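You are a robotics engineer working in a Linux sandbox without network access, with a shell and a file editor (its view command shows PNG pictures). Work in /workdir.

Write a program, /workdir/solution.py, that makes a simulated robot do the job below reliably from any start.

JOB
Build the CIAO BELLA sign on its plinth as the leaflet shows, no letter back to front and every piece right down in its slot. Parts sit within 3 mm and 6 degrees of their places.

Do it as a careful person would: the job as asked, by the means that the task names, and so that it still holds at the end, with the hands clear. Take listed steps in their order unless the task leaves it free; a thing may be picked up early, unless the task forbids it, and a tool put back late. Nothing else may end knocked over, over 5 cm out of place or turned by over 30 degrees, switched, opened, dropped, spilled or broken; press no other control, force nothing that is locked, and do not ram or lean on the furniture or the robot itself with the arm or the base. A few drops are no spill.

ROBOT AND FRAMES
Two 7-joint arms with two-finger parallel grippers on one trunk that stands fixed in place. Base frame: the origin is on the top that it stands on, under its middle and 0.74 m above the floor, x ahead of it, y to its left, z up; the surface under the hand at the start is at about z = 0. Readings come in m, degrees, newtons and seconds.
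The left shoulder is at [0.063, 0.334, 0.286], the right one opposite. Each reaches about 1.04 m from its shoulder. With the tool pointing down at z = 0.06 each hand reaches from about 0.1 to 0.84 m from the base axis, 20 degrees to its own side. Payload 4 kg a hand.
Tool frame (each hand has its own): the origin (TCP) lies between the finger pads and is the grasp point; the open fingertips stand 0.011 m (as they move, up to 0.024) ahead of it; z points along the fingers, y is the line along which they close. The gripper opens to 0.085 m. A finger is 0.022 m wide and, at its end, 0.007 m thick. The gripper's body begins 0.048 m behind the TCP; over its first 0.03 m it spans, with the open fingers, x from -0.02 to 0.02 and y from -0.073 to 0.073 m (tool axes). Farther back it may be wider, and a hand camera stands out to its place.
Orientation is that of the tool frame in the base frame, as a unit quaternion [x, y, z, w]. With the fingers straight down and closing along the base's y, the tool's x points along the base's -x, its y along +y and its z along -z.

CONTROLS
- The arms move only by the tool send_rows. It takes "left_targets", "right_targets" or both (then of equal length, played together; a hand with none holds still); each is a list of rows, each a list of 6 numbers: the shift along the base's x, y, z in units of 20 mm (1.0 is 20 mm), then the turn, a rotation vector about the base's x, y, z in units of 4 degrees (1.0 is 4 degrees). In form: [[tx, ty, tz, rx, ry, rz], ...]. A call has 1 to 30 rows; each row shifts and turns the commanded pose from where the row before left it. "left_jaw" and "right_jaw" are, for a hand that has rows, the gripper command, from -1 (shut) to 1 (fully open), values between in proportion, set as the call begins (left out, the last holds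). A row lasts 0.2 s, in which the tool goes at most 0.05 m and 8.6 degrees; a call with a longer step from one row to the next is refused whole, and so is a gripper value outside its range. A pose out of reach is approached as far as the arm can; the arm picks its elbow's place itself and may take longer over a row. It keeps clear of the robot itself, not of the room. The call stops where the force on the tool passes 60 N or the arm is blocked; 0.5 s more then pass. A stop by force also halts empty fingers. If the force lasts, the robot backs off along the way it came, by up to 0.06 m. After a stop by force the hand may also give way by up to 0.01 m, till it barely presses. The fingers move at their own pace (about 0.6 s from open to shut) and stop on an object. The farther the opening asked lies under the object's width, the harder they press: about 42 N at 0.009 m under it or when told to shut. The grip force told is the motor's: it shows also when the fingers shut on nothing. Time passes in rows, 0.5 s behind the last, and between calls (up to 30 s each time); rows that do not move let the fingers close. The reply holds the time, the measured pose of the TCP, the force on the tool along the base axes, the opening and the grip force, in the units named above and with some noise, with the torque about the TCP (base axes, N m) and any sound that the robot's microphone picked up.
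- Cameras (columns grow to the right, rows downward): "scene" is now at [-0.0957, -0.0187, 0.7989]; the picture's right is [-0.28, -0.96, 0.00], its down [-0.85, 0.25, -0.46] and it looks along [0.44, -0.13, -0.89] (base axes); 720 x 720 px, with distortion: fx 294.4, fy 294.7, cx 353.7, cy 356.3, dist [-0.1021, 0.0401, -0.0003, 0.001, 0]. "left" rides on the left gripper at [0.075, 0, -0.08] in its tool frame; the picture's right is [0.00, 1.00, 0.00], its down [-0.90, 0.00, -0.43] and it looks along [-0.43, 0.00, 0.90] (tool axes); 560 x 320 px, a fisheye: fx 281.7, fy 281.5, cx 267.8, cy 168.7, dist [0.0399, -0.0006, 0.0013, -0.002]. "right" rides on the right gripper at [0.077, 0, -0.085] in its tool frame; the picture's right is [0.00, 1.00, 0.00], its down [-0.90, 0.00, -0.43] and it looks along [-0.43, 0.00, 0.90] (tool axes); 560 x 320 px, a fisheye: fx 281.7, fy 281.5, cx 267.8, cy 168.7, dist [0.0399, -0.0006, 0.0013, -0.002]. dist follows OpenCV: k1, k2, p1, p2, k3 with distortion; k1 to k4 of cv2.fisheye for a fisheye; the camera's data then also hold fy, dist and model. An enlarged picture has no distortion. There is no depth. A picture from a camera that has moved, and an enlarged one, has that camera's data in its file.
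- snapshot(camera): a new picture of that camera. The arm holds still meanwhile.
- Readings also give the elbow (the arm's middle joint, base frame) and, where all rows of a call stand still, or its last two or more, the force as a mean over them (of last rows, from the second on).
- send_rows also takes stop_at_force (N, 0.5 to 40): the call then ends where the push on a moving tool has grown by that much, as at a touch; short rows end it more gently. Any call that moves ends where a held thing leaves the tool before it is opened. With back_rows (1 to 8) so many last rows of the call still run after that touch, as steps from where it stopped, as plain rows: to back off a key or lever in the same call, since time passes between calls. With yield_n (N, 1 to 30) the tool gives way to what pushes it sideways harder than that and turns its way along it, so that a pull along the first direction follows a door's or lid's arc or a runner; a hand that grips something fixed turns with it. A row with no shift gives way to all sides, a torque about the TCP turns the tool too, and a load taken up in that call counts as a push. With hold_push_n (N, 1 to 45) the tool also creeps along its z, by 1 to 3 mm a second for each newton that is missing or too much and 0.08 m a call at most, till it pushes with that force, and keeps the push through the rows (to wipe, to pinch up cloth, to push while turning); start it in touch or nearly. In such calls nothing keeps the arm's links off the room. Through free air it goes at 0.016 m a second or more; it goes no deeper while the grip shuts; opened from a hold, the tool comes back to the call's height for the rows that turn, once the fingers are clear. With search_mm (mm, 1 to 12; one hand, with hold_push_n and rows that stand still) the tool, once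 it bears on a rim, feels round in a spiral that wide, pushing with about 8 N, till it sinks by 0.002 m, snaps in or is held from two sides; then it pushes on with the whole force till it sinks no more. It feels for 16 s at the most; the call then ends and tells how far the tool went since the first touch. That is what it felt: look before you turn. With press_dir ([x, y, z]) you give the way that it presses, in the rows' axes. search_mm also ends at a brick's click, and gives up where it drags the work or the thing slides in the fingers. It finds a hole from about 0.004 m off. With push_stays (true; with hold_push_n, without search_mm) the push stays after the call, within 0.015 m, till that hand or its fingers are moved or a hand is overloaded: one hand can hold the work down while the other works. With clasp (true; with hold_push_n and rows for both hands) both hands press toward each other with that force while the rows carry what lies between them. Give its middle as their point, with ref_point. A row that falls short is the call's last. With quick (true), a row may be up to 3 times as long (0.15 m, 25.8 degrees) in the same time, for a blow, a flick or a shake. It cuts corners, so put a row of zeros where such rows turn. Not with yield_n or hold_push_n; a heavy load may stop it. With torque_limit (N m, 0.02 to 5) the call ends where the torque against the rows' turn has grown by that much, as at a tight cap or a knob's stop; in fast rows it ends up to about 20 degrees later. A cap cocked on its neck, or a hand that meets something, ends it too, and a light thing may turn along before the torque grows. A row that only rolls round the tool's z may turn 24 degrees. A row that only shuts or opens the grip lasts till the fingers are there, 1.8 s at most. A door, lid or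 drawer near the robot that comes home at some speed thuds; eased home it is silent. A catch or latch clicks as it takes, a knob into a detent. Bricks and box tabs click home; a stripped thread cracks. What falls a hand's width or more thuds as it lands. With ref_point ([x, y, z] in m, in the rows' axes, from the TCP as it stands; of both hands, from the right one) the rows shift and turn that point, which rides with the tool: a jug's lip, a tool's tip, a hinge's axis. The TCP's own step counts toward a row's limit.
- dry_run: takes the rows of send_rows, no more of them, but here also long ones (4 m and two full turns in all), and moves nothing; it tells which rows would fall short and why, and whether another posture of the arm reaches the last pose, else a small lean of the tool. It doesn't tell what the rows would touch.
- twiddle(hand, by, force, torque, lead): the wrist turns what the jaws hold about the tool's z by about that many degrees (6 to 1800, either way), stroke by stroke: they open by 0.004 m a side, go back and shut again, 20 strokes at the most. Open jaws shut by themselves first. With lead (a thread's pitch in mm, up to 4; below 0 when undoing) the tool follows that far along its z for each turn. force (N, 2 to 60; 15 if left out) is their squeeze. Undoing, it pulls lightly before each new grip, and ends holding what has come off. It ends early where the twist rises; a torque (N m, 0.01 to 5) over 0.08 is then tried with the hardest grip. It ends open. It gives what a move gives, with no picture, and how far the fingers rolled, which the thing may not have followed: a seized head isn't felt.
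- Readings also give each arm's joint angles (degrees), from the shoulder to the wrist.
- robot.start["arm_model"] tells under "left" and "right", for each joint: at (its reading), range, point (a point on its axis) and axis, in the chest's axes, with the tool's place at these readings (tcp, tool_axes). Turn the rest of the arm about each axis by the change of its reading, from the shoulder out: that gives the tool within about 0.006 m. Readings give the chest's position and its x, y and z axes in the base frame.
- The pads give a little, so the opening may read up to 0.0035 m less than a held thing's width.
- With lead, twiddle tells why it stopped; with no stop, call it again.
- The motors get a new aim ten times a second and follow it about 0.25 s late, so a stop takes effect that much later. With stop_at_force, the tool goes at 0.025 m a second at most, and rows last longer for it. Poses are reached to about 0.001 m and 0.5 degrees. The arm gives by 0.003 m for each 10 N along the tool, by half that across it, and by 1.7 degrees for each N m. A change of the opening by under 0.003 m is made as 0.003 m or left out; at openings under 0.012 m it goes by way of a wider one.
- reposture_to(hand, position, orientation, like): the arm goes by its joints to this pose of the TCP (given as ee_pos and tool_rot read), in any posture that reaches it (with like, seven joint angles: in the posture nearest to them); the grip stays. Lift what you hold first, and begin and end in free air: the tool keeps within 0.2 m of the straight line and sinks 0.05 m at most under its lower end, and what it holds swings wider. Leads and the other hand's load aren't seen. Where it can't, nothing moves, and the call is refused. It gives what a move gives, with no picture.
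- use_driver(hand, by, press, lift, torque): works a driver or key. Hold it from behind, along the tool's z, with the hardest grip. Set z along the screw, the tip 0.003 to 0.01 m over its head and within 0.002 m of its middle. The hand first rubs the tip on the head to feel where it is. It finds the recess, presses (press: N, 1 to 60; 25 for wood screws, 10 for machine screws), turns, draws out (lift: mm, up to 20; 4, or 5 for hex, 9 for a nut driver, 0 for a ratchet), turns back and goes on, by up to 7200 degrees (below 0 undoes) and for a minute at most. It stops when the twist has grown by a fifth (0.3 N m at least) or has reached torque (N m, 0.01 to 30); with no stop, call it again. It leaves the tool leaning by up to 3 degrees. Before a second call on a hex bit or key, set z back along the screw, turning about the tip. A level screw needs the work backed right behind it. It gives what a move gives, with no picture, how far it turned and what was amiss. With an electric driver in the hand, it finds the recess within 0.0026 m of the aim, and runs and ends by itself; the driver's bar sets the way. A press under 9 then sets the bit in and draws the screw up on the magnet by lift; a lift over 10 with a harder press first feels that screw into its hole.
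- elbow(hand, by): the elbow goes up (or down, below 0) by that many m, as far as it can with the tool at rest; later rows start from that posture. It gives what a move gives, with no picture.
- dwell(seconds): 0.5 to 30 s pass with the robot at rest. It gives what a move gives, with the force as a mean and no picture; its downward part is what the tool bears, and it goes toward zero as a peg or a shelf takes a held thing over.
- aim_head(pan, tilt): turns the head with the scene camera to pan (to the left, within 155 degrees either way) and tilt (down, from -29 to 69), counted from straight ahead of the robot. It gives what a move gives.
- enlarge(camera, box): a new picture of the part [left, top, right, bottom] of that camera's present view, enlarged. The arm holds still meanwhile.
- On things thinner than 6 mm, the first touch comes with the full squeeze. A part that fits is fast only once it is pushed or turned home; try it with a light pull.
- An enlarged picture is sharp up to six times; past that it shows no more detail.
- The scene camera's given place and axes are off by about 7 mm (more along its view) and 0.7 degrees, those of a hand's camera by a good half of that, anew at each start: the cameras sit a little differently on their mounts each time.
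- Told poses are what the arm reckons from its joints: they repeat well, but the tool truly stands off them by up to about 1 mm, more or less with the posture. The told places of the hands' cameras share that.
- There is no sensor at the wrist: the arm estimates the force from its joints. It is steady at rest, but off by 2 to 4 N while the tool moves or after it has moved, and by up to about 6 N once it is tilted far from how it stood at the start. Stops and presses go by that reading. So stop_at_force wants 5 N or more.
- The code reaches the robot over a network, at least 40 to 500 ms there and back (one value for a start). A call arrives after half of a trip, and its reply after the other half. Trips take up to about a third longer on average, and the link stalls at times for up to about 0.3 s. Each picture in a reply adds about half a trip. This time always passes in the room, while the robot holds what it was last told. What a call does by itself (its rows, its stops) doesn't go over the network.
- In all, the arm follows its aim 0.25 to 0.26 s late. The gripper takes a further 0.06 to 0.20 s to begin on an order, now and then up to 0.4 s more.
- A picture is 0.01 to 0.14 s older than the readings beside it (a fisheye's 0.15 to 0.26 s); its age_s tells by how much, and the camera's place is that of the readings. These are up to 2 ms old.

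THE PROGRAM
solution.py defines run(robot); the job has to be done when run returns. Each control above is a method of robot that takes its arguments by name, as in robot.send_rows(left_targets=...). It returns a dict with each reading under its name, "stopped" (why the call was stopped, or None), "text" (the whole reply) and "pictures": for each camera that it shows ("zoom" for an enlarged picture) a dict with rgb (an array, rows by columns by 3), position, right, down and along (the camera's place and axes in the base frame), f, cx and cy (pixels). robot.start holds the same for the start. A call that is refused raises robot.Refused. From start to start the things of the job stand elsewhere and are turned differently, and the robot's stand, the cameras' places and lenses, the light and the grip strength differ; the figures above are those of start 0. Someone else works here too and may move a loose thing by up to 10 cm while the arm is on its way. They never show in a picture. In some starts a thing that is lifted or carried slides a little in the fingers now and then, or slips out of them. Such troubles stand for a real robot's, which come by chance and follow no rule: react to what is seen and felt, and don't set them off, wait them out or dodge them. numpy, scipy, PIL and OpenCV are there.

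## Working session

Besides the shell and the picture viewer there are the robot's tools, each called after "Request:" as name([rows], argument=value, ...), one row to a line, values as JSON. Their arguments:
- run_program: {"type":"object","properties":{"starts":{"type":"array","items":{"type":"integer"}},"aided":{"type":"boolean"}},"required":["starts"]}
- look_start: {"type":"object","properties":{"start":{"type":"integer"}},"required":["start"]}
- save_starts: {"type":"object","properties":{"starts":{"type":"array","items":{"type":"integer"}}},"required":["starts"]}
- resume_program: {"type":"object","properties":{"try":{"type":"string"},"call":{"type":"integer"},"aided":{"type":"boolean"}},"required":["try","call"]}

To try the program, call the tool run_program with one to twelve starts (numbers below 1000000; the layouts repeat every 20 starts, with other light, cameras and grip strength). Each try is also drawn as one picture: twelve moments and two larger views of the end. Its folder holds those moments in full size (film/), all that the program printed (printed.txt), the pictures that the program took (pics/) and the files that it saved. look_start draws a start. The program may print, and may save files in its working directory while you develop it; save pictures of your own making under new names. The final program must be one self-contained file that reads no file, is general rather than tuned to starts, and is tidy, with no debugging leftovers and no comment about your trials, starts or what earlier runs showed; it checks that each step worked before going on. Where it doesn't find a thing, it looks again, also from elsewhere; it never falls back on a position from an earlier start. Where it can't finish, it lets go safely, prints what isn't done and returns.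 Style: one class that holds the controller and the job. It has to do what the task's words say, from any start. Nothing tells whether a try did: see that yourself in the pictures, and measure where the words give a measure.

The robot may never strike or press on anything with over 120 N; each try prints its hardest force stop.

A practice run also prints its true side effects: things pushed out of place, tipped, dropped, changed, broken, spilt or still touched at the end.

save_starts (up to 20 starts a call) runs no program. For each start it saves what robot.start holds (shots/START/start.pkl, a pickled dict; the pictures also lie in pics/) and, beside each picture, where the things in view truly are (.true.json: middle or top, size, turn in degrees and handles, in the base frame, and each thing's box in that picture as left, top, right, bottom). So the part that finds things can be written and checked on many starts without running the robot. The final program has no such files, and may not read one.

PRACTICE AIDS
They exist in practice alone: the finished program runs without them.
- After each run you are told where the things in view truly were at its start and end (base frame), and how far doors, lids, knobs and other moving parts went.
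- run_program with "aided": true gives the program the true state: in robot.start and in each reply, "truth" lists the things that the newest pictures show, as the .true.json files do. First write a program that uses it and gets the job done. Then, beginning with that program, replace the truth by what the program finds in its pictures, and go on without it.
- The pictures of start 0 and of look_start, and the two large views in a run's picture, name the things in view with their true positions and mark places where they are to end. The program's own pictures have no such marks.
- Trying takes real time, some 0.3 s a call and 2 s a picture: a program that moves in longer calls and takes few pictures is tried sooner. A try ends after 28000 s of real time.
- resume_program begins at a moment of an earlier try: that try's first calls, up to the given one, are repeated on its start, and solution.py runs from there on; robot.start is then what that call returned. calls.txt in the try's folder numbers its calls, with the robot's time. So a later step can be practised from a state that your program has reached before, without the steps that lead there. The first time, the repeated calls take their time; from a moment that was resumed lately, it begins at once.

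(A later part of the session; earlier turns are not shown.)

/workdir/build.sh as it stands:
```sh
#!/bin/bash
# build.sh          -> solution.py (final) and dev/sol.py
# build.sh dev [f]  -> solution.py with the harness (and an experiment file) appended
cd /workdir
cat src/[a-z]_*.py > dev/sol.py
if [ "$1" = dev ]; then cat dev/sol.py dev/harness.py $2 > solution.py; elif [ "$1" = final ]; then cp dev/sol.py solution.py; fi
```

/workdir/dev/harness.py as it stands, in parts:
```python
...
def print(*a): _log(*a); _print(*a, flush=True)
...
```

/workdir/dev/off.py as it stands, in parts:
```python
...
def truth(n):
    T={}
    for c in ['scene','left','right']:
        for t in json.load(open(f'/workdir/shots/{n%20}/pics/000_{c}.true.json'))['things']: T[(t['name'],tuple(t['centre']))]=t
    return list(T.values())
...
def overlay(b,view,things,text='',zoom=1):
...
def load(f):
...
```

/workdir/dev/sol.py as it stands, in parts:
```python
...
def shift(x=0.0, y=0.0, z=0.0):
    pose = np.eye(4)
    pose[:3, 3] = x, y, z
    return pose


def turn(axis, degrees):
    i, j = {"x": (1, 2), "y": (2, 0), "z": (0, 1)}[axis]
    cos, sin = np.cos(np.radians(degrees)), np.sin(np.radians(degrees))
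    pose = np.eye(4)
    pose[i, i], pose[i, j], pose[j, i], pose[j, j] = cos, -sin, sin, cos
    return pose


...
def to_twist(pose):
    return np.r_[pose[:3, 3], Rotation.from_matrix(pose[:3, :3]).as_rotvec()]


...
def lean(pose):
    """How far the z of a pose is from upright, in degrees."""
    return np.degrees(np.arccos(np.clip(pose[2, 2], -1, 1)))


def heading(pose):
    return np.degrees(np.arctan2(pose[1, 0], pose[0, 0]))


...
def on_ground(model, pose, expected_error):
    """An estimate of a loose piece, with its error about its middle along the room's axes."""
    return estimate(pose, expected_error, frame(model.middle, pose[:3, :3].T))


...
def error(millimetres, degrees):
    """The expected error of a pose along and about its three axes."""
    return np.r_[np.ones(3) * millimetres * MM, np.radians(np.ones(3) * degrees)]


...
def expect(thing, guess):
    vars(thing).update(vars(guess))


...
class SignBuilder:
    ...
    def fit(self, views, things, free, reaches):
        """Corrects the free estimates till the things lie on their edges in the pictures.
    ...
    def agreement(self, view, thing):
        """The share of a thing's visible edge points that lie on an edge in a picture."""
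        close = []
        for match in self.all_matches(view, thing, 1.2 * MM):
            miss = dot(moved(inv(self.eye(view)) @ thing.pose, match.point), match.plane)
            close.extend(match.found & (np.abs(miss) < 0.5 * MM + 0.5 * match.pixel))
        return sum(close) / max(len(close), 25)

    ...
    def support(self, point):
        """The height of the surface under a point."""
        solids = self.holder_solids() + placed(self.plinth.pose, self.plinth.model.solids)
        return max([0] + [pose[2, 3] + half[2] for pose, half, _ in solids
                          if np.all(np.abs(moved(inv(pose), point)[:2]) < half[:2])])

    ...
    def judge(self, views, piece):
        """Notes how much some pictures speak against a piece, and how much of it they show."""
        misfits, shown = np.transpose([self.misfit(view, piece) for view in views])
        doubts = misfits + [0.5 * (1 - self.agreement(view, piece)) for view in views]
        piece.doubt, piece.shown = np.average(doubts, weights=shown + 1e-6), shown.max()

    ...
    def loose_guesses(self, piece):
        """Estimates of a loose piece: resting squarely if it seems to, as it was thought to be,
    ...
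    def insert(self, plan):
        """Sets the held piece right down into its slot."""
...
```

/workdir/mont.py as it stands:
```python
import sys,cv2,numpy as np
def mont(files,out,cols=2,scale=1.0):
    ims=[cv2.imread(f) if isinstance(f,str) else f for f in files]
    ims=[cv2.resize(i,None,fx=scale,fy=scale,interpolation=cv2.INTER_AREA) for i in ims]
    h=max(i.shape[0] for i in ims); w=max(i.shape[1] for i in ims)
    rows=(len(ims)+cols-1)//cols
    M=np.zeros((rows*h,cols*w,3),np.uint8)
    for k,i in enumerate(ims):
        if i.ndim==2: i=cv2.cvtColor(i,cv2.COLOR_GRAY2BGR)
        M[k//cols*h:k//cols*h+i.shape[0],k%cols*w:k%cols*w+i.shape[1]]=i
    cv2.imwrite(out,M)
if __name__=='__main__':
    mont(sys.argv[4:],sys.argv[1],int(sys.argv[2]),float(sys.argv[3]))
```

```bash
cd /workdir && cat > dev/t30.py <<'E'
import sys,glob; sys.path.insert(0,'/workdir/dev')
from off import *
def P(p): return '(%.1f %.1f %.1f h%.1f l%.1f)'%(*(p[:3,3]*1e3),heading(p),lean(p))
for f in sys.argv[1:]:
    b,x=load(f); piece=x['piece']; view=x['views'][-1]
    print(f,piece.kind,'old',P(x['old']),'got',P(piece.pose),'support',b.support(x['old'][:3,3]),[P(h) for h in b.holders])
    piece.pose=x['old']
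    for g in b.loose_guesses(piece)[:3]:
        expect(piece,g); b.fit([view],[piece],[piece],(6,4,3,2,1.2)); b.judge([view],piece)
        print('  guess',P(g.pose),'->',P(piece.pose),'d%.2f'%piece.doubt,'agree %.2f'%b.agreement(view,piece))
        for _ in range(2):
            g=b.loose_guesses(piece)[0]
            expect(piece,g); b.fit([view],[piece],[piece],(6,4,3,2,1.2)); b.judge([view],piece)
            print('      again',P(piece.pose),'d%.2f'%piece.doubt,'agree %.2f'%b.agreement(view,piece))
E
python dev/t30.py runs/031_start919191/dbg/101_loose.pkl runs/031_start919191/dbg/081_loose.pkl $(ls runs/031_start951/dbg/*loose.pkl | sed -n 8p)
```

```text
Traceback (most recent call last):
  File "/workdir/dev/t30.py", line 5, in <module>
    b,x=load(f); piece=x['piece']; view=x['views'][-1]
                       ~^^^^^^^^^
TypeError: 'types.SimpleNamespace' object is not subscriptable
```

```bash
cd /workdir && sed -i "s/x\['piece'\]/x.piece/g; s/x\['views'\]/x.views/g; s/x\['old'\]/x.old/g" dev/t30.py && python dev/t30.py runs/031_start919191/dbg/101_loose.pkl runs/031_start919191/dbg/081_loose.pkl $(ls runs/031_start951/dbg/*loose.pkl | sed -n 8p)
```

```text
runs/031_start919191/dbg/101_loose.pkl blue A old (152.6 428.8 15.9 h104.2 l2.6) got (153.8 431.9 20.0 h106.8 l1.8) support 0.022 ['(334.0 -290.0 0.0 h92.0 l0.0)', '(214.0 382.0 0.0 h112.0 l0.0)']
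  guess (152.6 428.8 22.0 h104.2 l0.0) -> (154.4 433.7 21.8 h107.8 l0.3) d0.32 agree 0.49
      again (154.4 433.8 21.8 h107.8 l0.3) d0.32 agree 0.49
      again (154.4 433.8 21.8 h107.8 l0.3) d0.32 agree 0.49
  guess (152.6 428.8 15.9 h104.2 l2.6) -> (153.8 431.9 20.0 h106.8 l1.8) d0.11 agree 0.85
      again (154.4 433.8 21.8 h107.8 l0.3) d0.32 agree 0.49
      again (154.4 433.8 21.8 h107.8 l0.3) d0.32 agree 0.49
  guess (152.0 432.4 23.0 h104.2 l2.6) -> (153.7 432.1 20.4 h106.9 l1.9) d0.11 agree 0.85
      again (154.4 433.8 21.8 h107.8 l0.3) d0.32 agree 0.49
      again (154.4 433.8 21.8 h107.8 l0.3) d0.32 agree 0.49
runs/031_start919191/dbg/081_loose.pkl blue C old (278.9 337.1 19.9 h113.1 l0.2) got (276.2 338.6 21.5 h112.8 l4.4) support 0.022 ['(334.0 -290.0 0.0 h92.0 l0.0)', '(218.0 382.0 0.0 h112.0 l0.0)']
  guess (278.9 337.1 22.0 h113.1 l0.0) -> (277.3 336.3 22.0 h112.7 l0.1) d0.17 agree 0.70
      again (277.3 336.3 22.0 h112.7 l0.1) d0.18 agree 0.68
      again (277.3 336.3 22.0 h112.7 l0.1) d0.17 agree 0.70
  guess (278.9 337.1 19.9 h113.1 l0.2) -> (276.2 338.6 21.5 h112.8 l4.4) d0.01 agree 0.99
      again (276.2 338.6 21.6 h112.8 l4.5) d0.01 agree 0.99
      again (276.2 338.6 21.6 h112.8 l4.5) d0.01 agree 0.99
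  guess (275.6 334.1 26.6 h113.1 l0.2) -> (276.2 338.6 21.8 h112.8 l4.5) d0.01 agree 0.99
      again (276.2 338.6 21.6 h112.8 l4.5) d0.01 agree 0.99
      again (276.2 338.6 21.6 h112.8 l4.5) d0.01 agree 0.99
runs/031_start951/dbg/099_loose.pkl blue A old (153.2 431.3 14.3 h105.3 l2.4) got (153.6 433.0 20.1 h108.0 l1.8) support 0.022 ['(338.0 -292.0 0.0 h92.0 l0.0)', '(214.0 384.0 0.0 h112.0 l0.0)']
  guess (153.2 431.3 22.0 h105.3 l0.0) -> (154.1 434.9 21.8 h108.9 l0.4) d0.32 agree 0.47
      again (154.1 434.9 21.8 h109.0 l0.3) d0.32 agree 0.47
      again (154.1 434.9 21.8 h109.0 l0.3) d0.32 agree 0.47
  guess (153.2 431.3 14.3 h105.3 l2.4) -> (153.6 433.0 20.1 h108.0 l1.8) d0.07 agree 0.91
      again (154.1 434.9 21.8 h108.9 l0.3) d0.32 agree 0.47
      again (154.1 434.9 21.8 h108.9 l0.3) d0.32 agree 0.47
  guess (152.5 435.0 21.4 h105.3 l2.4) -> (153.6 433.1 20.3 h108.0 l1.8) d0.07 agree 0.91
      again (154.2 434.9 21.8 h109.0 l0.3) d0.32 agree 0.47
      again (154.1 434.9 21.8 h109.0 l0.3) d0.32 agree 0.47
```

```bash
cd /workdir && cat > dev/t31.py <<'E'
import sys,glob; sys.path.insert(0,'/workdir/dev')
from off import *
def P(p): return '(%.1f %.1f %.1f h%.1f l%.1f)'%(*(p[:3,3]*1e3),heading(p),lean(p))
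b,x=load('runs/031_start919191/dbg/100_look250.pkl')
for t in x.truth if isinstance(x.truth,list) else x.truth['things']:
    if 'blue' in t['name'] or 'holder' in t['name']: print({k:v for k,v in t.items() if k!='box'})
print({c:(to_twist(e.pose)*1e3).round(1) for c,e in b.camera_error.items()})
b,x=load('runs/031_start919191/dbg/101_loose.pkl'); piece=x.piece; view=x.views[-1]
ims=[overlay(b,view,[piece],'got')]
g=on_ground(piece.model,shift(.156,.434,.022)@turn('z',113),error((6,6,.3),(.2,.2,6)))
expect(piece,g); ims.append(overlay(b,view,[piece],'true'))
b.fit([view],[piece],[piece],(6,4,3,2,1.2)); b.judge([view],piece); print(P(piece.pose),piece.doubt,b.agreement(view,piece))
ims.append(overlay(b,view,[piece],'from true'))
cv2.imwrite('pics/a.png',np.hstack(ims))
E
python dev/t31.py
```

```text
{'name': 'blue c letter', 'centre': [0.337, 0.127, 0.116], 'size': [0.05, 0.018, 0.08], 'yaw': -91.0, 'tilt': 0, 'foot_top_z': [0.076, 0.156]}
{'name': 'blue i letter', 'centre': [0.337, 0.069, 0.116], 'size': [0.05, 0.018, 0.08], 'yaw': -90.0, 'tilt': 0, 'foot_top_z': [0.076, 0.156]}
{'name': 'blue a letter', 'centre': [0.156, 0.434, 0.046], 'size': [0.05, 0.018, 0.08], 'yaw': -67.0, 'tilt': 0, 'foot_top_z': [0.006, 0.086]}
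{'name': 'blue o letter', 'centre': [0.183, 0.371, 0.046], 'size': [0.05, 0.018, 0.08], 'yaw': -67.0, 'tilt': 0, 'foot_top_z': [0.006, 0.086]}
{'name': 'slotted letter holder', 'centre': [0.217, 0.386, 0.011], 'size': [0.21, 0.12, 0.022], 'yaw': -67.0, 'tilt': 0, 'foot_top_z': [0.0, 0.022]}
{'left': array([-0.4,  5.6, -1.1,  4.6, -2.8,  4.5]), 'right': array([ 1.8,  0.8,  2. ,  3. , -8. , -5.5]), 'scene': array([  0.4,  -0.8,  -0.7,  -1. , -13.8,  -5.1])}
(154.4 433.7 21.8 h107.9 l0.3) 0.3123667794086877 0.4970414201183432
```

View /workdir/pics/a.png

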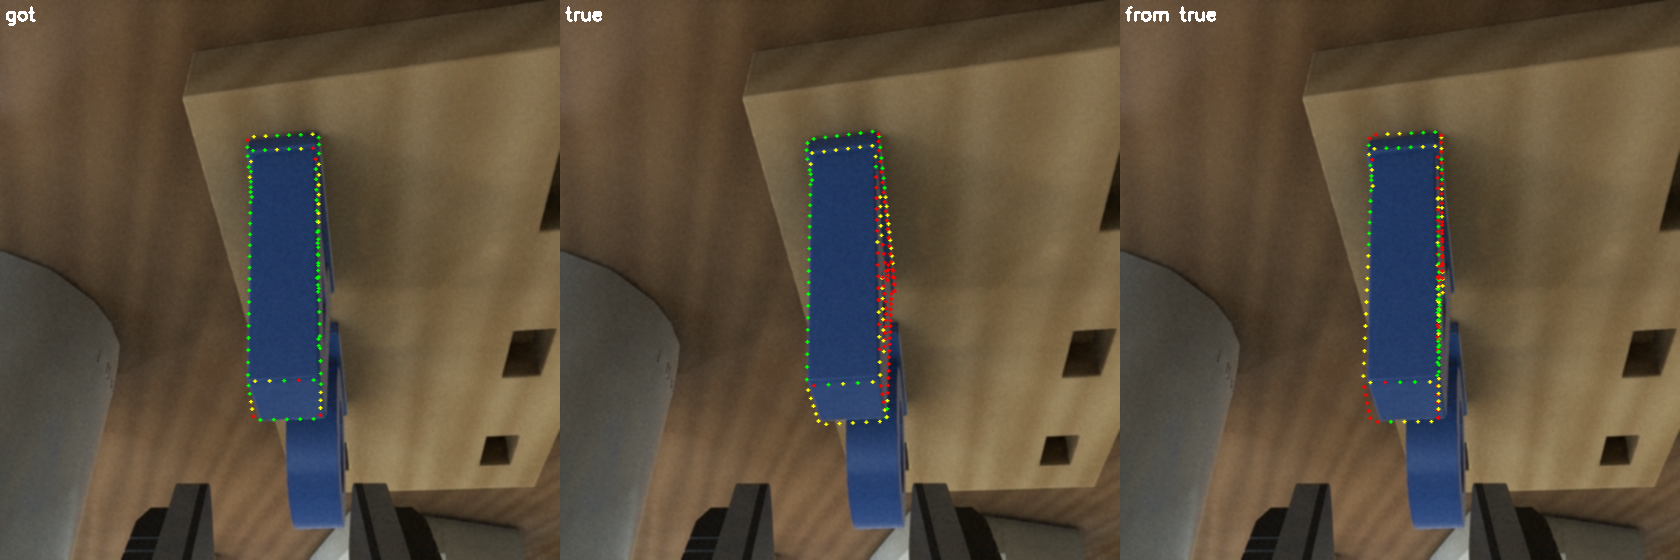

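```bash
cd /workdir && ./build.sh final && cmp solution.py dev/final_v8.py && cmp solution.py runs/028_start300/solution.py && cmp solution.py runs/030_start90000/solution.py && echo identical && grep -n "#" solution.py | cut -c1-130
```

```text
identical
24:# The leaflet's steps in their order, as (piece, (step of the plinth, slot from the left)).
33:PATIENCE = 20  # how many tries a slot gets; one that goes wrong counts double
35:# Sizes of the kit.
38:STEPS = {"low": (5, -0.033, 0.026), "high": (6, 0.029, 0.092)}  # slots, their y, their z
47:# Vision.
49:COLOURS = {  # ranges of hue, each with the least saturation
53:CLEAR_DOUBT, SURE_DOUBT, LOST_DOUBT = 0.17, 0.35, 0.65  # how much pictures speak against a piece
54:FAIR_AGREEMENT = 0.62  # the share of the plinth's edges that a picture has to bear out
55:DARK = (12, 24)  # the brightness from which a colour begins to show, and shows fully
56:DIM = (24, 44)  # the same for the lack of a colour, which a deep shadow may only feign
58:ATTITUDES = {  # first guesses for each shape, their error (mm, degrees), and a doubt on top
63:# The hand and the arm.
64:PINCH = 0.012  # from the TCP to the part of the pads that holds a piece
66:APPROACH = 0.06  # how far over its grasp a hand stops to look
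67:ARRIVAL, HOVER = 0.096, 0.046  # the same for a piece over its place
68:SPARE, TIGHT_SPARE = 0.013, 0.006  # how much wider than a piece the fingers open
70:TOOL_LEAN = 60  # how far from straight down the fingers may point to take or leave a piece
71:TOUCHES = (  # the tilt and roll of the fingertips on a piece, and how far aside they are
73:DETOUR_COST = 5.0  # the least that a plan by way of the table costs
84:# Poses.
202:# Solids are boxes with rounded edges: (pose, half sizes, radius).
264:# The gripper and its grasps.
365:# The shapes of the kit.
614:# Estimates and pictures.
721:        self.troubles = (RuntimeError, ValueError, cv2.error, robot.Refused)  # that end a step
733:        self.pan = None  # where the head was last turned to
734:        self.wide = None  # the latest picture of the whole table
737:        self.held = None  # the piece in a hand, with that hand, its grasp and its true grip
738:        self.lost_at = NO_POINTS  # where a piece was last missed
740:    # The arms.
792:    # What is in the way.
854:    # Finding a way.
903:    # Moving.
988:    # Pictures.
1064:    # Fitting poses to the edges in pictures.
1154:    # Finding the table, the plinth, the leaflet and the holders.
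1265:    # Recognising a piece.
1370:    # Taking stock.
1627:    # Learning how the cameras sit.
1666:    # Choosing a grasp.
1863:    # Handling a piece.
2058:    # The job.
2089:            plan.grasp.cost += 1  # stays if this goes wrong, so that other grasps get their turn
2095:            piece.sure = False  # to be looked at afresh, from another side
```

Request:
run_program(starts=[41004,52006,63014,74015,85016,96017,107018,118019,129011,130001,141012,152007])

```text
start 41004: the program ran to its end; ended at 858 s after 483 calls; force stops 0; side effects: none; picture: runs/032_start41004/film.png
truly, at the start (base frame, m): pink b letter middle [0.18, -0.373, 0.046], turned -94.0 degrees; pink e letter middle [0.151, 0.198, 0.046], turned 80.0 degrees; pink l letter middle [0.26, -0.311, 0.046], turned -94.0 degrees; pink l letter middle [0.237, 0.252, 0.046], turned 80.0 degrees; pink a letter middle [0.25, -0.446, 0.046], turned -94.0 degrees; wooden lemon middle [0.407, -0.526, 0.036], turned -102.0 degrees; blue c letter middle [0.224, 0.185, 0.046], turned 80.0 degrees; blue i letter middle [0.185, -0.305, 0.046], turned -94.0 degrees; blue a letter middle [0.175, 0.332, 0.046], turned -100.0 degrees; blue o letter middle [0.163, 0.265, 0.046], turned -100.0 degrees; wooden lemon middle [0.388, 0.354, 0.036], turned 156.0 degrees; leaflet middle [0.552, -0.043, 0.133], turned -99.0 degrees; stepped sign plinth middle [0.258, -0.06, 0.046], turned -90.0 degrees; slotted letter holder middle [0.2, 0.258, 0.011], turned -100.0 degrees; slotted letter holder middle [0.217, -0.376, 0.011], turned -94.0 degrees
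truly, at the end (base frame, m): pink b letter middle [0.225, 0.056, 0.05], turned -90.0 degrees; pink e letter middle [0.225, -0.002, 0.05], turned -90.0 degrees; pink l letter middle [0.225, -0.06, 0.05], turned -90.0 degrees; pink l letter middle [0.225, -0.118, 0.05], turned -90.0 degrees; pink a letter middle [0.225, -0.176, 0.05], turned -90.0 degrees; wooden lemon middle [0.287, -0.205, 0.112], turned 90.0 degrees; blue c letter middle [0.287, 0.027, 0.116], turned -90.0 degrees; blue i letter middle [0.287, -0.031, 0.116], turned -90.0 degrees; blue a letter middle [0.287, -0.089, 0.116], turned -90.0 degrees; blue o letter middle [0.287, -0.147, 0.116], turned -90.0 degrees; wooden lemon middle [0.287, 0.085, 0.112], turned 90.0 degrees; slotted letter holder middle [0.217, -0.376, 0.011], turned -94.0 degrees; square green bottle middle [0.214, -0.935, 0.05], turned -70.0 degrees
The sign is built.

start 52006: the program ran to its end; ended at 1059 s after 464 calls; force stops 0; side effects: none; picture: runs/032_start52006/film.png
truly, at the start (base frame, m): pink b letter middle [0.26, -0.571, 0.046], turned -74.0 degrees; pink e letter middle [0.275, 0.091, 0.046], turned 75.0 degrees; pink l letter middle [0.314, -0.485, 0.046], turned -74.0 degrees; pink l letter middle [0.365, 0.137, 0.046], turned 75.0 degrees; pink a letter middle [0.351, -0.616, 0.046], turned -74.0 degrees; wooden lemon middle [0.082, -0.421, 0.036], turned -169.0 degrees; blue c letter middle [0.347, 0.071, 0.046], turned 75.0 degrees; blue i letter middle [0.242, -0.505, 0.046], turned -74.0 degrees; blue a letter middle [0.311, 0.222, 0.046], turned -105.0 degrees; blue o letter middle [0.293, 0.156, 0.046], turned -105.0 degrees; wooden lemon middle [0.068, 0.175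, 0.036], turned -20.0 degrees; leaflet middle [0.571, -0.157, 0.133], turned -85.0 degrees; slotted letter holder middle [0.296, -0.561, 0.011], turned -74.0 degrees; stepped sign plinth middle [0.258, -0.21, 0.046], turned -90.0 degrees; slotted letter holder middle [0.329, 0.147, 0.011], turned -105.0 degrees
truly, at the end (base frame, m): pink b letter middle [0.225, -0.094, 0.05], turned -90.0 degrees; pink e letter middle [0.225, -0.152, 0.05], turned -90.0 degrees; pink l letter middle [0.225, -0.268, 0.05], turned -90.0 degrees; pink l letter middle [0.225, -0.21, 0.05], turned -90.0 degrees; pink a letter middle [0.225, -0.326, 0.05], turned -90.0 degrees; wooden lemon middle [0.287, -0.355, 0.112], turned 90.0 degrees; blue c letter middle [0.287, -0.123, 0.116], turned -90.0 degrees; blue i letter middle [0.287, -0.181, 0.116], turned -90.0 degrees; blue a letter middle [0.287, -0.239, 0.116], turned -90.0 degrees; blue o letter middle [0.287, -0.297, 0.116], turned -91.0 degrees; wooden lemon middle [0.287, -0.065, 0.112], turned 90.0 degrees; slotted letter holder middle [0.296, -0.561, 0.011], turned -74.0 degrees
Setback: the pink L slipped out of the fingers.
The sign is built.

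start 63014: the program ran to its end; ended at 813 s after 440 calls; force stops 0; side effects: none; picture: runs/032_start63014/film.png
truly, at the start (base frame, m): pink b letter middle [0.22, -0.431, 0.046], turned -85.0 degrees; pink e letter middle [0.159, 0.198, 0.046], turned 83.0 degrees; pink l letter middle [0.289, -0.357, 0.046], turned -85.0 degrees; pink l letter middle [0.242, 0.256, 0.046], turned 83.0 degrees; pink a letter middle [0.3, -0.493, 0.046], turned -85.0 degrees; wooden lemon middle [0.145, -0.456, 0.036], turned 46.0 degrees; blue c letter middle [0.234, 0.189, 0.046], turned 83.0 degrees; blue i letter middle [0.214, -0.364, 0.046], turned -85.0 degrees; blue a letter middle [0.176, 0.333, 0.046], turned -97.0 degrees; blue o letter middle [0.168, 0.265, 0.046], turned -97.0 degrees; wooden lemon middle [0.387, 0.143, 0.036], turned 77.0 degrees; leaflet middle [0.552, -0.07, 0.133], turned -97.0 degrees; slotted letter holder middle [0.257, -0.428, 0.011], turned -85.0 degrees; stepped sign plinth middle [0.258, -0.11, 0.046], turned -90.0 degrees
truly, at the end (base frame, m): pink b letter middle [0.225, 0.006, 0.05], turned -90.0 degrees; pink e letter middle [0.225, -0.052, 0.05], turned -90.0 degrees; pink l letter middle [0.225, -0.168, 0.05], turned -90.0 degrees; pink l letter middle [0.225, -0.11, 0.05], turned -89.0 degrees; pink a letter middle [0.225, -0.226, 0.05], turned -90.0 degrees; wooden lemon middle [0.287, -0.255, 0.112], turned -90.0 degrees; blue c letter middle [0.287, -0.023, 0.116], turned -90.0 degrees; blue i letter middle [0.287, -0.081, 0.116], turned -89.0 degrees; blue a letter middle [0.287, -0.139, 0.116], turned -90.0 degrees; blue o letter middle [0.287, -0.197, 0.116], turned -90.0 degrees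; wooden lemon middle [0.287, 0.035, 0.112], turned -90.0 degrees; slotted letter holder middle [0.257, -0.428, 0.011], turned -85.0 degrees
The sign is built.

start 74015: the program ran to its end; ended at 929 s after 473 calls; force stops 0; side effects: none; picture: runs/032_start74015/film.png
truly, at the start (base frame, m): pink b letter middle [0.235, -0.326, 0.046], turned -98.0 degrees; pink e letter middle [0.203, 0.349, 0.046], turned 83.0 degrees; pink l letter middle [0.32, -0.27, 0.046], turned -98.0 degrees; pink l letter middle [0.285, 0.407, 0.046], turned 83.0 degrees; pink a letter middle [0.3, -0.404, 0.046], turned -98.0 degrees; wooden lemon middle [0.438, -0.273, 0.036], turned -23.0 degrees; blue c letter middle [0.277, 0.339, 0.046], turned 83.0 degrees; blue i letter middle [0.245, -0.259, 0.046], turned -98.0 degrees; blue a letter middle [0.219, 0.484, 0.046], turned -97.0 degrees; blue o letter middle [0.211, 0.416, 0.046], turned -97.0 degrees; wooden lemon middle [0.434, 0.405, 0.036], turned -42.0 degrees; leaflet middle [0.574, 0.105, 0.133], turned -82.0 degrees; stepped sign plinth middle [0.308, 0.04, 0.046], turned -90.0 degrees; slotted letter holder middle [0.248, 0.411, 0.011], turned -97.0 degrees; slotted letter holder middle [0.273, -0.332, 0.011], turned -98.0 degrees
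truly, at the end (base frame, m): pink b letter middle [0.275, 0.156, 0.05], turned -90.0 degrees; pink e letter middle [0.275, 0.098, 0.05], turned -90.0 degrees; pink l letter middle [0.275, 0.04, 0.05], turned -92.0 degrees; pink l letter middle [0.275, -0.017, 0.05], turned -90.0 degrees; pink a letter middle [0.275, -0.076, 0.05], turned -90.0 degrees; wooden lemon middle [0.337, 0.186, 0.112], turned 90.0 degrees; blue c letter middle [0.337, 0.127, 0.116], turned -89.0 degrees; blue i letter middle [0.337, 0.069, 0.116], turned -90.0 degrees; blue a letter middle [0.337, 0.011, 0.116], turned -90.0 degrees; blue o letter middle [0.337, -0.046, 0.116], turned -90.0 degrees; wooden lemon middle [0.337, -0.105, 0.112], turned 90.0 degrees; square green bottle middle [0.264, -0.835, 0.05], turned -70.0 degrees; slotted letter holder middle [0.248, 0.411, 0.011], turned -97.0 degrees; square yellow bottle middle [0.369, -0.835, 0.05], turned -82.0 degrees; square blue bottle middle [0.264, -0.925, 0.05], turned -102.0 degrees; slotted letter holder middle [0.273, -0.332, 0.011], turned -98.0 degrees
Setback: the yellow lemon slipped out of the fingers.
Setback: the yellow lemon slipped out of the fingers.
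The sign is built.

start 85016: the program ran to its end; ended at 722 s after 354 calls; force stops 0; side effects: none; picture: runs/032_start85016/film.png
truly, at the start (base frame, m): pink b letter middle [0.241, -0.137, 0.046], turned -81.0 degrees; pink e letter middle [0.175, 0.505, 0.046], turned 114.0 degrees; pink l letter middle [0.304, -0.058, 0.046], turned -81.0 degrees; pink l letter middle [0.216, 0.598, 0.046], turned 114.0 degrees; pink a letter middle [0.326, -0.192, 0.046], turned -81.0 degrees; wooden lemon middle [0.416, -0.042, 0.036], turned 84.0 degrees; blue c letter middle [0.244, 0.536, 0.046], turned 114.0 degrees; blue i letter middle [0.23, -0.07, 0.046], turned -81.0 degrees; blue a letter middle [0.119, 0.629, 0.046], turned -66.0 degrees; blue o letter middle [0.147, 0.567, 0.046], turned -66.0 degrees; wooden lemon middle [0.336, 0.6, 0.036], turned 151.0 degrees; leaflet middle [0.502, 0.237, 0.133], turned -91.0 degrees; slotted letter holder middle [0.182, 0.583, 0.011], turned -66.0 degrees; stepped sign plinth middle [0.308, 0.24, 0.046], turned -90.0 degrees; slotted letter holder middle [0.278, -0.131, 0.011], turned -81.0 degrees
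truly, at the end (base frame, m): pink b letter middle [0.275, 0.356, 0.05], turned -90.0 degrees; pink e letter middle [0.275, 0.298, 0.05], turned -90.0 degrees; pink l letter middle [0.275, 0.24, 0.05], turned -89.0 degrees; pink l letter middle [0.275, 0.182, 0.05], turned -90.0 degrees; pink a letter middle [0.275, 0.124, 0.05], turned -90.0 degrees; wooden lemon middle [0.337, 0.095, 0.112], turned -90.0 degrees; blue c letter middle [0.337, 0.327, 0.116], turned -90.0 degrees; blue i letter middle [0.337, 0.269, 0.116], turned -90.0 degrees; blue a letter middle [0.337, 0.211, 0.116], turned -90.0 degrees; blue o letter middle [0.337, 0.153, 0.116], turned -90.0 degrees; wooden lemon middle [0.337, 0.385, 0.112], turned -90.0 degrees; square green bottle middle [0.264, -0.635, 0.05], turned -70.0 degrees; square blue bottle middle [0.264, -0.725, 0.05], turned -102.0 degrees; slotted letter holder middle [0.182, 0.583, 0.011], turned -66.0 degrees; square yellow bottle middle [0.369, -0.635, 0.05], turned -82.0 degrees; square pink bottle middle [0.369, -0.725, 0.05], turned -87.0 degrees
The sign is built.

start 96017: the program ran to its end; ended at 691 s after 351 calls; force stops 0; side effects: none; picture: runs/032_start96017/film.png
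truly, at the start (base frame, m): pink b letter middle [0.231, -0.329, 0.046], turned -98.0 degrees; pink e letter middle [0.229, 0.314, 0.046], turned 74.0 degrees; pink l letter middle [0.315, -0.272, 0.046], turned -98.0 degrees; pink l letter middle [0.32, 0.358, 0.046], turned 74.0 degrees; pink a letter middle [0.296, -0.407, 0.046], turned -98.0 degrees; wooden lemon middle [0.062, -0.147, 0.036], turned -26.0 degrees; blue c letter middle [0.301, 0.293, 0.046], turned 74.0 degrees; blue i letter middle [0.241, -0.261, 0.046], turned -98.0 degrees; blue a letter middle [0.266, 0.444, 0.046], turned -106.0 degrees; blue o letter middle [0.247, 0.379, 0.046], turned -106.0 degrees; wooden lemon middle [0.397, 0.067, 0.036], turned 91.0 degrees; leaflet middle [0.561, 0.075, 0.133], turned -96.0 degrees; stepped sign plinth middle [0.258, -0.01, 0.046], turned -90.0 degrees; slotted letter holder middle [0.268, -0.334, 0.011], turned -98.0 degrees; slotted letter holder middle [0.283, 0.369, 0.011], turned -106.0 degrees
truly, at the end (base frame, m): pink b letter middle [0.225, 0.106, 0.05], turned -90.0 degrees; pink e letter middle [0.225, 0.048, 0.05], turned -90.0 degrees; pink l letter middle [0.225, -0.01, 0.05], turned -90.0 degrees; pink l letter middle [0.225, -0.068, 0.05], turned -90.0 degrees; pink a letter middle [0.225, -0.126, 0.05], turned -90.0 degrees; wooden lemon middle [0.287, -0.155, 0.112], turned 90.0 degrees; blue c letter middle [0.287, 0.077, 0.116], turned -90.0 degrees; blue i letter middle [0.287, 0.019, 0.116], turned -90.0 degrees; blue a letter middle [0.287, -0.039, 0.116], turned -90.0 degrees; blue o letter middle [0.287, -0.097, 0.116], turned -90.0 degrees; wooden lemon middle [0.287, 0.135, 0.112], turned -90.0 degrees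; square green bottle middle [0.214, -0.885, 0.05], turned -70.0 degrees; slotted letter holder middle [0.284, 0.369, 0.011], turned -106.0 degrees; square yellow bottle middle [0.319, -0.885, 0.05], turned -82.0 degrees; slotted letter holder middle [0.268, -0.334, 0.011], turned -98.0 degrees
The sign is built.

start 107018: the program ran to its end; ended at 665 s after 372 calls; force stops 0; side effects: none; picture: runs/032_start107018/film.png
truly, at the start (base frame, m): pink b letter middle [0.217, -0.302, 0.046], turned -84.0 degrees; pink e letter middle [0.32, 0.295, 0.046], turned 79.0 degrees; pink l letter middle [0.285, -0.227, 0.046], turned -84.0 degrees; pink l letter middle [0.406, 0.348, 0.046], turned 79.0 degrees; pink a letter middle [0.298, -0.362, 0.046], turned -84.0 degrees; wooden lemon middle [0.428, -0.344, 0.036], turned 62.0 degrees; blue c letter middle [0.394, 0.281, 0.046], turned 79.0 degrees; blue i letter middle [0.21, -0.234, 0.046], turned -84.0 degrees; blue a letter middle [0.345, 0.429, 0.046], turned -101.0 degrees; blue o letter middle [0.333, 0.362, 0.046], turned -101.0 degrees; wooden lemon middle [0.17, 0.368, 0.036], turned -163.0 degrees; leaflet middle [0.632, -0.031, 0.133], turned -89.0 degrees; stepped sign plinth middle [0.308, 0.04, 0.046], turned -90.0 degrees; slotted letter holder middle [0.37, 0.355, 0.011], turned -101.0 degrees; slotted letter holder middle [0.254, -0.298, 0.011], turned -84.0 degrees
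truly, at the end (base frame, m): pink b letter middle [0.275, 0.156, 0.05], turned -90.0 degrees; pink e letter middle [0.275, 0.098, 0.05], turned -90.0 degrees; pink l letter middle [0.275, -0.018, 0.05], turned -90.0 degrees; pink l letter middle [0.275, 0.04, 0.05], turned -90.0 degrees; pink a letter middle [0.275, -0.076, 0.05], turned -90.0 degrees; wooden lemon middle [0.337, 0.185, 0.112], turned 90.0 degrees; blue c letter middle [0.337, 0.127, 0.116], turned -90.0 degrees; blue i letter middle [0.337, 0.069, 0.116], turned -90.0 degrees; blue a letter middle [0.337, 0.011, 0.116], turned -90.0 degrees; blue o letter middle [0.337, -0.047, 0.116], turned -90.0 degrees; wooden lemon middle [0.337, -0.105, 0.112], turned 90.0 degrees; square green bottle middle [0.264, -0.835, 0.05], turned -70.0 degrees; square yellow bottle middle [0.369, -0.835, 0.05], turned -82.0 degrees; square blue bottle middle [0.264, -0.925, 0.05], turned -102.0 degrees
The sign is built.

start 118019: the program ran to its end; ended at 616 s after 339 calls; force stops 0; side effects: none; picture: runs/032_start118019/film.png
truly, at the start (base frame, m): pink b letter middle [0.289, -0.391, 0.046], turned -105.0 degrees; pink e letter middle [0.341, 0.224, 0.046], turned 72.0 degrees; pink l letter middle [0.379, -0.346, 0.046], turned -105.0 degrees; pink l letter middle [0.433, 0.266, 0.046], turned 72.0 degrees; pink a letter middle [0.343, -0.477, 0.046], turned -105.0 degrees; wooden lemon middle [0.183, -0.383, 0.036], turned 54.0 degrees; blue c letter middle [0.412, 0.202, 0.046], turned 72.0 degrees; blue i letter middle [0.307, -0.326, 0.046], turned -105.0 degrees; blue a letter middle [0.382, 0.354, 0.046], turned -108.0 degrees; blue o letter middle [0.361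, 0.289, 0.046], turned -108.0 degrees; wooden lemon middle [0.216, 0.265, 0.036], turned -17.0 degrees; slotted letter holder middle [0.325, -0.401, 0.011], turned -105.0 degrees; leaflet middle [0.563, -0.138, 0.133], turned -81.0 degrees; slotted letter holder middle [0.397, 0.278, 0.011], turned -108.0 degrees; stepped sign plinth middle [0.308, -0.06, 0.046], turned -90.0 degrees
truly, at the end (base frame, m): pink b letter middle [0.275, 0.056, 0.05], turned -90.0 degrees; pink e letter middle [0.275, -0.002, 0.05], turned -90.0 degrees; pink l letter middle [0.275, -0.06, 0.05], turned -90.0 degrees; pink l letter middle [0.275, -0.118, 0.05], turned -90.0 degrees; pink a letter middle [0.275, -0.176, 0.05], turned -90.0 degrees; wooden lemon middle [0.337, -0.205, 0.112], turned -90.0 degrees; blue c letter middle [0.337, 0.027, 0.116], turned -90.0 degrees; blue i letter middle [0.337, -0.031, 0.116], turned -91.0 degrees; blue a letter middle [0.337, -0.089, 0.116], turned -90.0 degrees; blue o letter middle [0.337, -0.147, 0.116], turned -90.0 degrees; wooden lemon middle [0.337, 0.085, 0.112], turned 90.0 degrees; slotted letter holder middle [0.325, -0.401, 0.011], turned -105.0 degrees
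The sign is built.

start 129011: the program ran to its end; ended at 874 s after 380 calls; force stops 0; side effects: none; picture: runs/032_start129011/film.png
truly, at the start (base frame, m): pink b letter middle [0.301, -0.293, 0.046], turned -88.0 degrees; pink e letter middle [0.209, 0.309, 0.046], turned 113.0 degrees; pink l letter middle [0.374, -0.223, 0.046], turned -88.0 degrees; pink l letter middle [0.252, 0.401, 0.046], turned 113.0 degrees; pink a letter middle [0.377, -0.359, 0.046], turned -88.0 degrees; wooden lemon middle [0.443, -0.074, 0.036], turned -26.0 degrees; blue c letter middle [0.278, 0.338, 0.046], turned 113.0 degrees; blue i letter middle [0.299, -0.225, 0.046], turned -88.0 degrees; blue a letter middle [0.156, 0.434, 0.046], turned -67.0 degrees; blue o letter middle [0.183, 0.372, 0.046], turned -67.0 degrees; wooden lemon middle [0.171, 0.101, 0.036], turned -168.0 degrees; stepped sign plinth middle [0.308, 0.04, 0.046], turned -90.0 degrees; leaflet middle [0.617, -0.015, 0.133], turned -89.0 degrees; slotted letter holder middle [0.338, -0.292, 0.011], turned -88.0 degrees
truly, at the end (base frame, m): pink b letter middle [0.275, 0.156, 0.05], turned -90.0 degrees; pink e letter middle [0.275, 0.098, 0.05], turned -90.0 degrees; pink l letter middle [0.275, 0.04, 0.05], turned -90.0 degrees; pink l letter middle [0.275, -0.018, 0.05], turned -90.0 degrees; pink a letter middle [0.275, -0.076, 0.05], turned -90.0 degrees; wooden lemon middle [0.337, 0.185, 0.112], turned 90.0 degrees; blue c letter middle [0.337, 0.127, 0.116], turned -90.0 degrees; blue i letter middle [0.337, 0.069, 0.116], turned -90.0 degrees; blue a letter middle [0.337, 0.011, 0.116], turned -90.0 degrees; blue o letter middle [0.337, -0.047,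 0.116], turned -90.0 degrees; wooden lemon middle [0.337, -0.105, 0.112], turned 90.0 degrees; square green bottle middle [0.264, -0.835, 0.05], turned -70.0 degrees; slotted letter holder middle [0.216, 0.386, 0.011], turned -67.0 degrees; square yellow bottle middle [0.369, -0.835, 0.05], turned -82.0 degrees; square blue bottle middle [0.264, -0.925, 0.05], turned -102.0 degrees
The sign is built.

start 130001: the program ran to its end; ended at 812 s after 420 calls; force stops 0; side effects: none; picture: runs/032_start130001/film.png
truly, at the start (base frame, m): pink b letter middle [0.19, -0.354, 0.046], turned -101.0 degrees; pink e letter middle [0.201, 0.24, 0.046], turned 98.0 degrees; pink l letter middle [0.276, -0.301, 0.046], turned -101.0 degrees; pink l letter middle [0.266, 0.317, 0.046], turned 98.0 degrees; pink a letter middle [0.251, -0.434, 0.046], turned -101.0 degrees; wooden lemon middle [0.358, -0.447, 0.036], turned -147.0 degrees; blue c letter middle [0.275, 0.25, 0.046], turned 98.0 degrees; blue i letter middle [0.202, -0.287, 0.046], turned -101.0 degrees; blue a letter middle [0.183, 0.375, 0.046], turned -82.0 degrees; blue o letter middle [0.192, 0.307, 0.046], turned -82.0 degrees; wooden lemon middle [0.374, 0.281, 0.036], turned -108.0 degrees; leaflet middle [0.513, 0.052, 0.133], turned -89.0 degrees; stepped sign plinth middle [0.258, -0.01, 0.046], turned -90.0 degrees; slotted letter holder middle [0.226, -0.361, 0.011], turned -101.0 degrees; slotted letter holder middle [0.229, 0.312, 0.011], turned -82.0 degrees
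truly, at the end (base frame, m): pink b letter middle [0.225, 0.106, 0.05], turned -90.0 degrees; pink e letter middle [0.225, 0.048, 0.05], turned -91.0 degrees; pink l letter middle [0.225, -0.01, 0.05], turned -90.0 degrees; pink l letter middle [0.225, -0.068, 0.05], turned -90.0 degrees; pink a letter middle [0.225, -0.126, 0.05], turned -89.0 degrees; wooden lemon middle [0.287, -0.155, 0.112], turned 90.0 degrees; blue c letter middle [0.287, 0.077, 0.116], turned -90.0 degrees; blue i letter middle [0.287, 0.019, 0.116], turned -90.0 degrees; blue a letter middle [0.287, -0.039, 0.116], turned -90.0 degrees; blue o letter middle [0.287, -0.097, 0.116], turned -90.0 degrees; wooden lemon middle [0.287, 0.135, 0.112], turned 90.0 degrees; square green bottle middle [0.214, -0.885, 0.05], turned -70.0 degrees; slotted letter holder middle [0.226, -0.36, 0.011], turned -101.0 degrees; square yellow bottle middle [0.319, -0.885, 0.05], turned -82.0 degrees
The sign is built.

start 141012: the program ran to its end; ended at 902 s after 413 calls; force stops 0; side effects: none; picture: runs/032_start141012/film.png
truly, at the start (base frame, m): pink b letter middle [0.193, -0.295, 0.046], turned -78.0 degrees; pink e letter middle [0.323, 0.311, 0.046], turned 93.0 degrees; pink l letter middle [0.252, -0.213, 0.046], turned -78.0 degrees; pink l letter middle [0.394, 0.383, 0.046], turned 93.0 degrees; pink a letter middle [0.281, -0.346, 0.046], turned -78.0 degrees; wooden lemon middle [0.248, -0.449, 0.009], turned -162.0 degrees; blue c letter middle [0.398, 0.315, 0.046], turned 93.0 degrees; blue i letter middle [0.179, -0.229, 0.046], turned -78.0 degrees; blue a letter middle [0.315, 0.446, 0.046], turned -87.0 degrees; blue o letter middle [0.319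, 0.379, 0.046], turned -87.0 degrees; wooden lemon middle [0.211, 0.391, 0.036], turned 98.0 degrees; stepped sign plinth middle [0.308, 0.04, 0.046], turned -90.0 degrees; leaflet middle [0.579, 0.136, 0.133], turned -97.0 degrees; slotted letter holder middle [0.357, 0.381, 0.011], turned -87.0 degrees; slotted letter holder middle [0.23, -0.287, 0.011], turned -78.0 degrees
truly, at the end (base frame, m): pink b letter middle [0.275, 0.156, 0.05], turned -90.0 degrees; pink e letter middle [0.275, 0.098, 0.05], turned -90.0 degrees; pink l letter middle [0.275, -0.018, 0.05], turned -90.0 degrees; pink l letter middle [0.275, 0.04, 0.05], turned -90.0 degrees; pink a letter middle [0.275, -0.076, 0.05], turned -90.0 degrees; wooden lemon middle [0.337, 0.185, 0.112], turned 91.0 degrees; blue c letter middle [0.337, 0.127, 0.116], turned -90.0 degrees; blue i letter middle [0.337, 0.069, 0.116], turned -90.0 degrees; blue a letter middle [0.337, 0.011, 0.116], turned -90.0 degrees; blue o letter middle [0.337, -0.047, 0.116], turned -90.0 degrees; wooden lemon middle [0.337, -0.105, 0.112], turned -90.0 degrees; square green bottle middle [0.264, -0.835, 0.05], turned -70.0 degrees; square yellow bottle middle [0.369, -0.835, 0.05], turned -82.0 degrees; slotted letter holder middle [0.356, 0.381, 0.011], turned -86.0 degrees; square blue bottle middle [0.264, -0.925, 0.05], turned -102.0 degrees
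The sign is built.

start 152007: the program ran to its end; ended at 785 s after 372 calls; force stops 0; side effects: none; picture: runs/032_start152007/film.png
truly, at the start (base frame, m): pink b letter middle [0.225, -0.421, 0.046], turned -87.0 degrees; pink e letter middle [0.191, 0.248, 0.046], turned 89.0 degrees; pink l letter middle [0.297, -0.349, 0.046], turned -87.0 degrees; pink l letter middle [0.267, 0.315, 0.046], turned 89.0 degrees; pink a letter middle [0.304, -0.485, 0.046], turned -87.0 degrees; wooden lemon middle [0.41, -0.095, 0.036], turned -176.0 degrees; blue c letter middle [0.266, 0.247, 0.046], turned 89.0 degrees; blue i letter middle [0.222, -0.353, 0.046], turned -87.0 degrees; blue a letter middle [0.193, 0.384, 0.046], turned -91.0 degrees; blue o letter middle [0.192, 0.316, 0.046], turned -91.0 degrees; wooden lemon middle [0.393, 0.312, 0.036], turned 70.0 degrees; leaflet middle [0.58, -0.159, 0.133], turned -88.0 degrees; stepped sign plinth middle [0.258, -0.06, 0.046], turned -90.0 degrees; slotted letter holder middle [0.263, -0.419, 0.011], turned -87.0 degrees
truly, at the end (base frame, m): pink b letter middle [0.225, 0.056, 0.05], turned -90.0 degrees; pink e letter middle [0.225, -0.002, 0.05], turned -91.0 degrees; pink l letter middle [0.225, -0.118, 0.05], turned -90.0 degrees; pink l letter middle [0.225, -0.06, 0.05], turned -90.0 degrees; pink a letter middle [0.225, -0.176, 0.05], turned -90.0 degrees; wooden lemon middle [0.287, 0.085, 0.112], turned 90.0 degrees; blue c letter middle [0.287, 0.027, 0.116], turned -90.0 degrees; blue i letter middle [0.287, -0.031, 0.116], turned -90.0 degrees; blue a letter middle [0.287, -0.089, 0.116], turned -90.0 degrees; blue o letter middle [0.287, -0.147, 0.116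], turned -90.0 degrees; wooden lemon middle [0.287, -0.205, 0.112], turned -90.0 degrees; slotted letter holder middle [0.263, -0.419, 0.011], turned -87.0 degrees; square green bottle middle [0.214, -0.935, 0.05], turned -70.0 degrees
The sign is built.
```

```bash
cd /workdir && cmp solution.py runs/032_start41004/solution.py && echo same && for d in runs/028_* runs/029_* runs/030_* runs/032_*; do n=$(grep -c Setback $d/printed.txt); [ $n -gt 0 ] && echo $d $n; done; cat runs/028_*/printed.txt runs/029_*/printed.txt runs/030_*/printed.txt runs/032_*/printed.txt | sort | uniq -c; python - <<'E'
import glob,cv2,numpy as np,os
ims=[]
for d in sorted(glob.glob('runs/030_start*'))+sorted(glob.glob('runs/032_start*')):
    f=sorted(glob.glob(d+'/pics/*_zoom.png'),key=lambda p:int(os.path.basename(p).split('_')[0]))[-1]
    im=cv2.resize(cv2.imread(f),(300,300),interpolation=cv2.INTER_AREA)[50:240]
    cv2.putText(im,d.split('start')[1],(5,20),0,0.6,(0,255,255),2)
    ims.append(im)
cv2.imwrite('pics/ends.png',np.vstack([np.hstack(ims[i:i+6]) for i in range(0,24,6)]))
E
```

```text
same
runs/028_start306 1
runs/028_start311 1
runs/029_start314 3
runs/030_start123461 1
runs/032_start52006 1
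runs/032_start74015 2
      1 Setback: the blue A slipped out of the fingers.
      1 Setback: the blue O slipped out of the fingers.
      3 Setback: the pink E slipped out of the fingers.
      1 Setback: the pink L slipped out of the fingers.
      3 Setback: the yellow lemon slipped out of the fingers.
     48 The sign is built.
```

View /workdir/pics/ends.png

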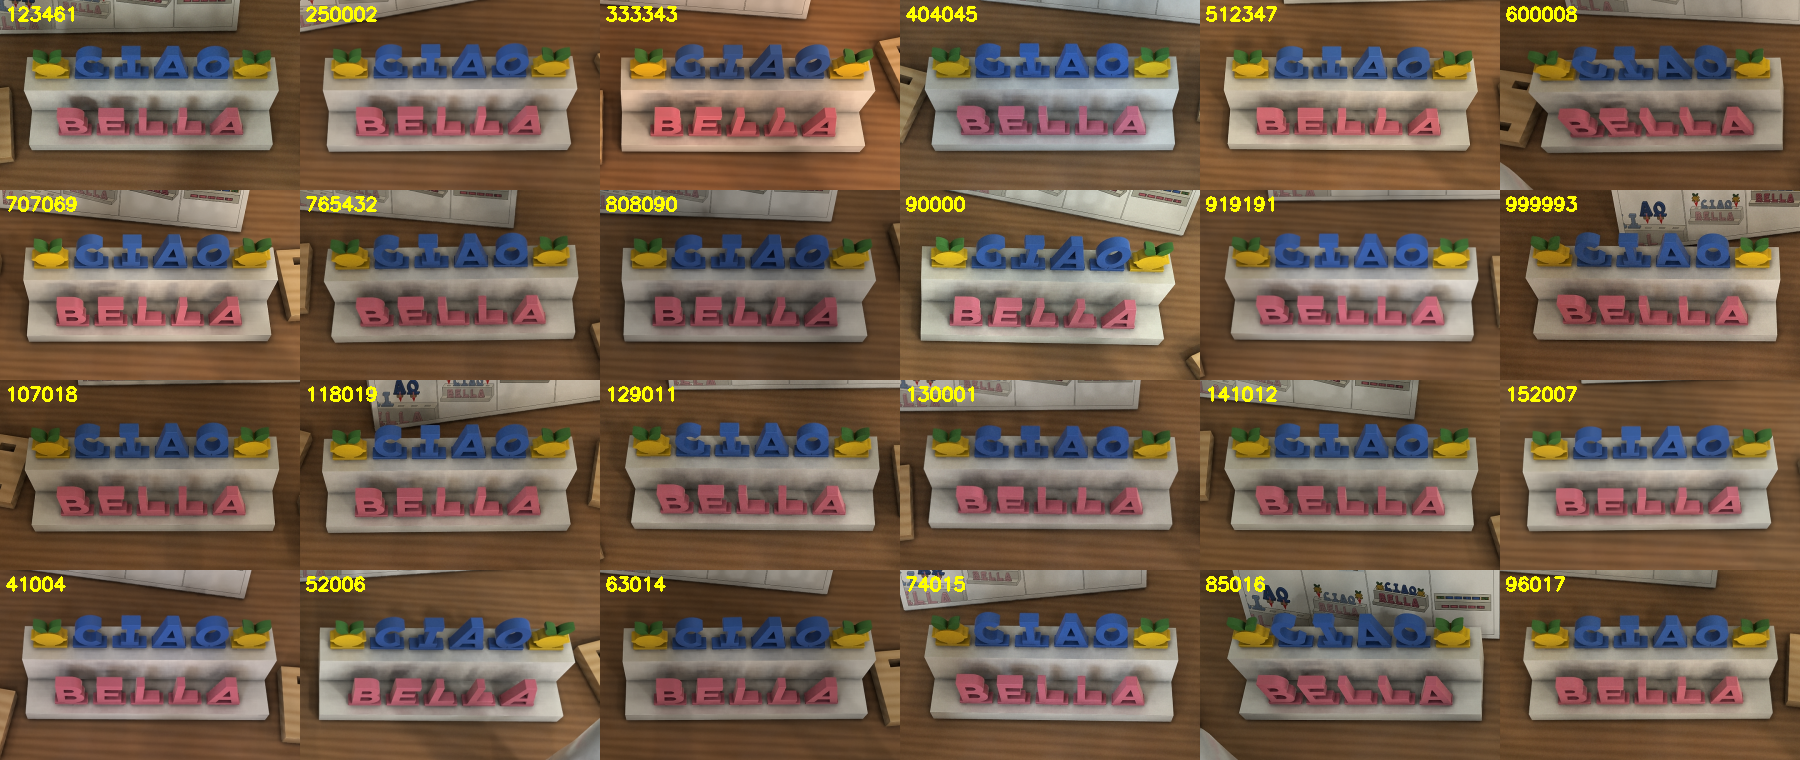

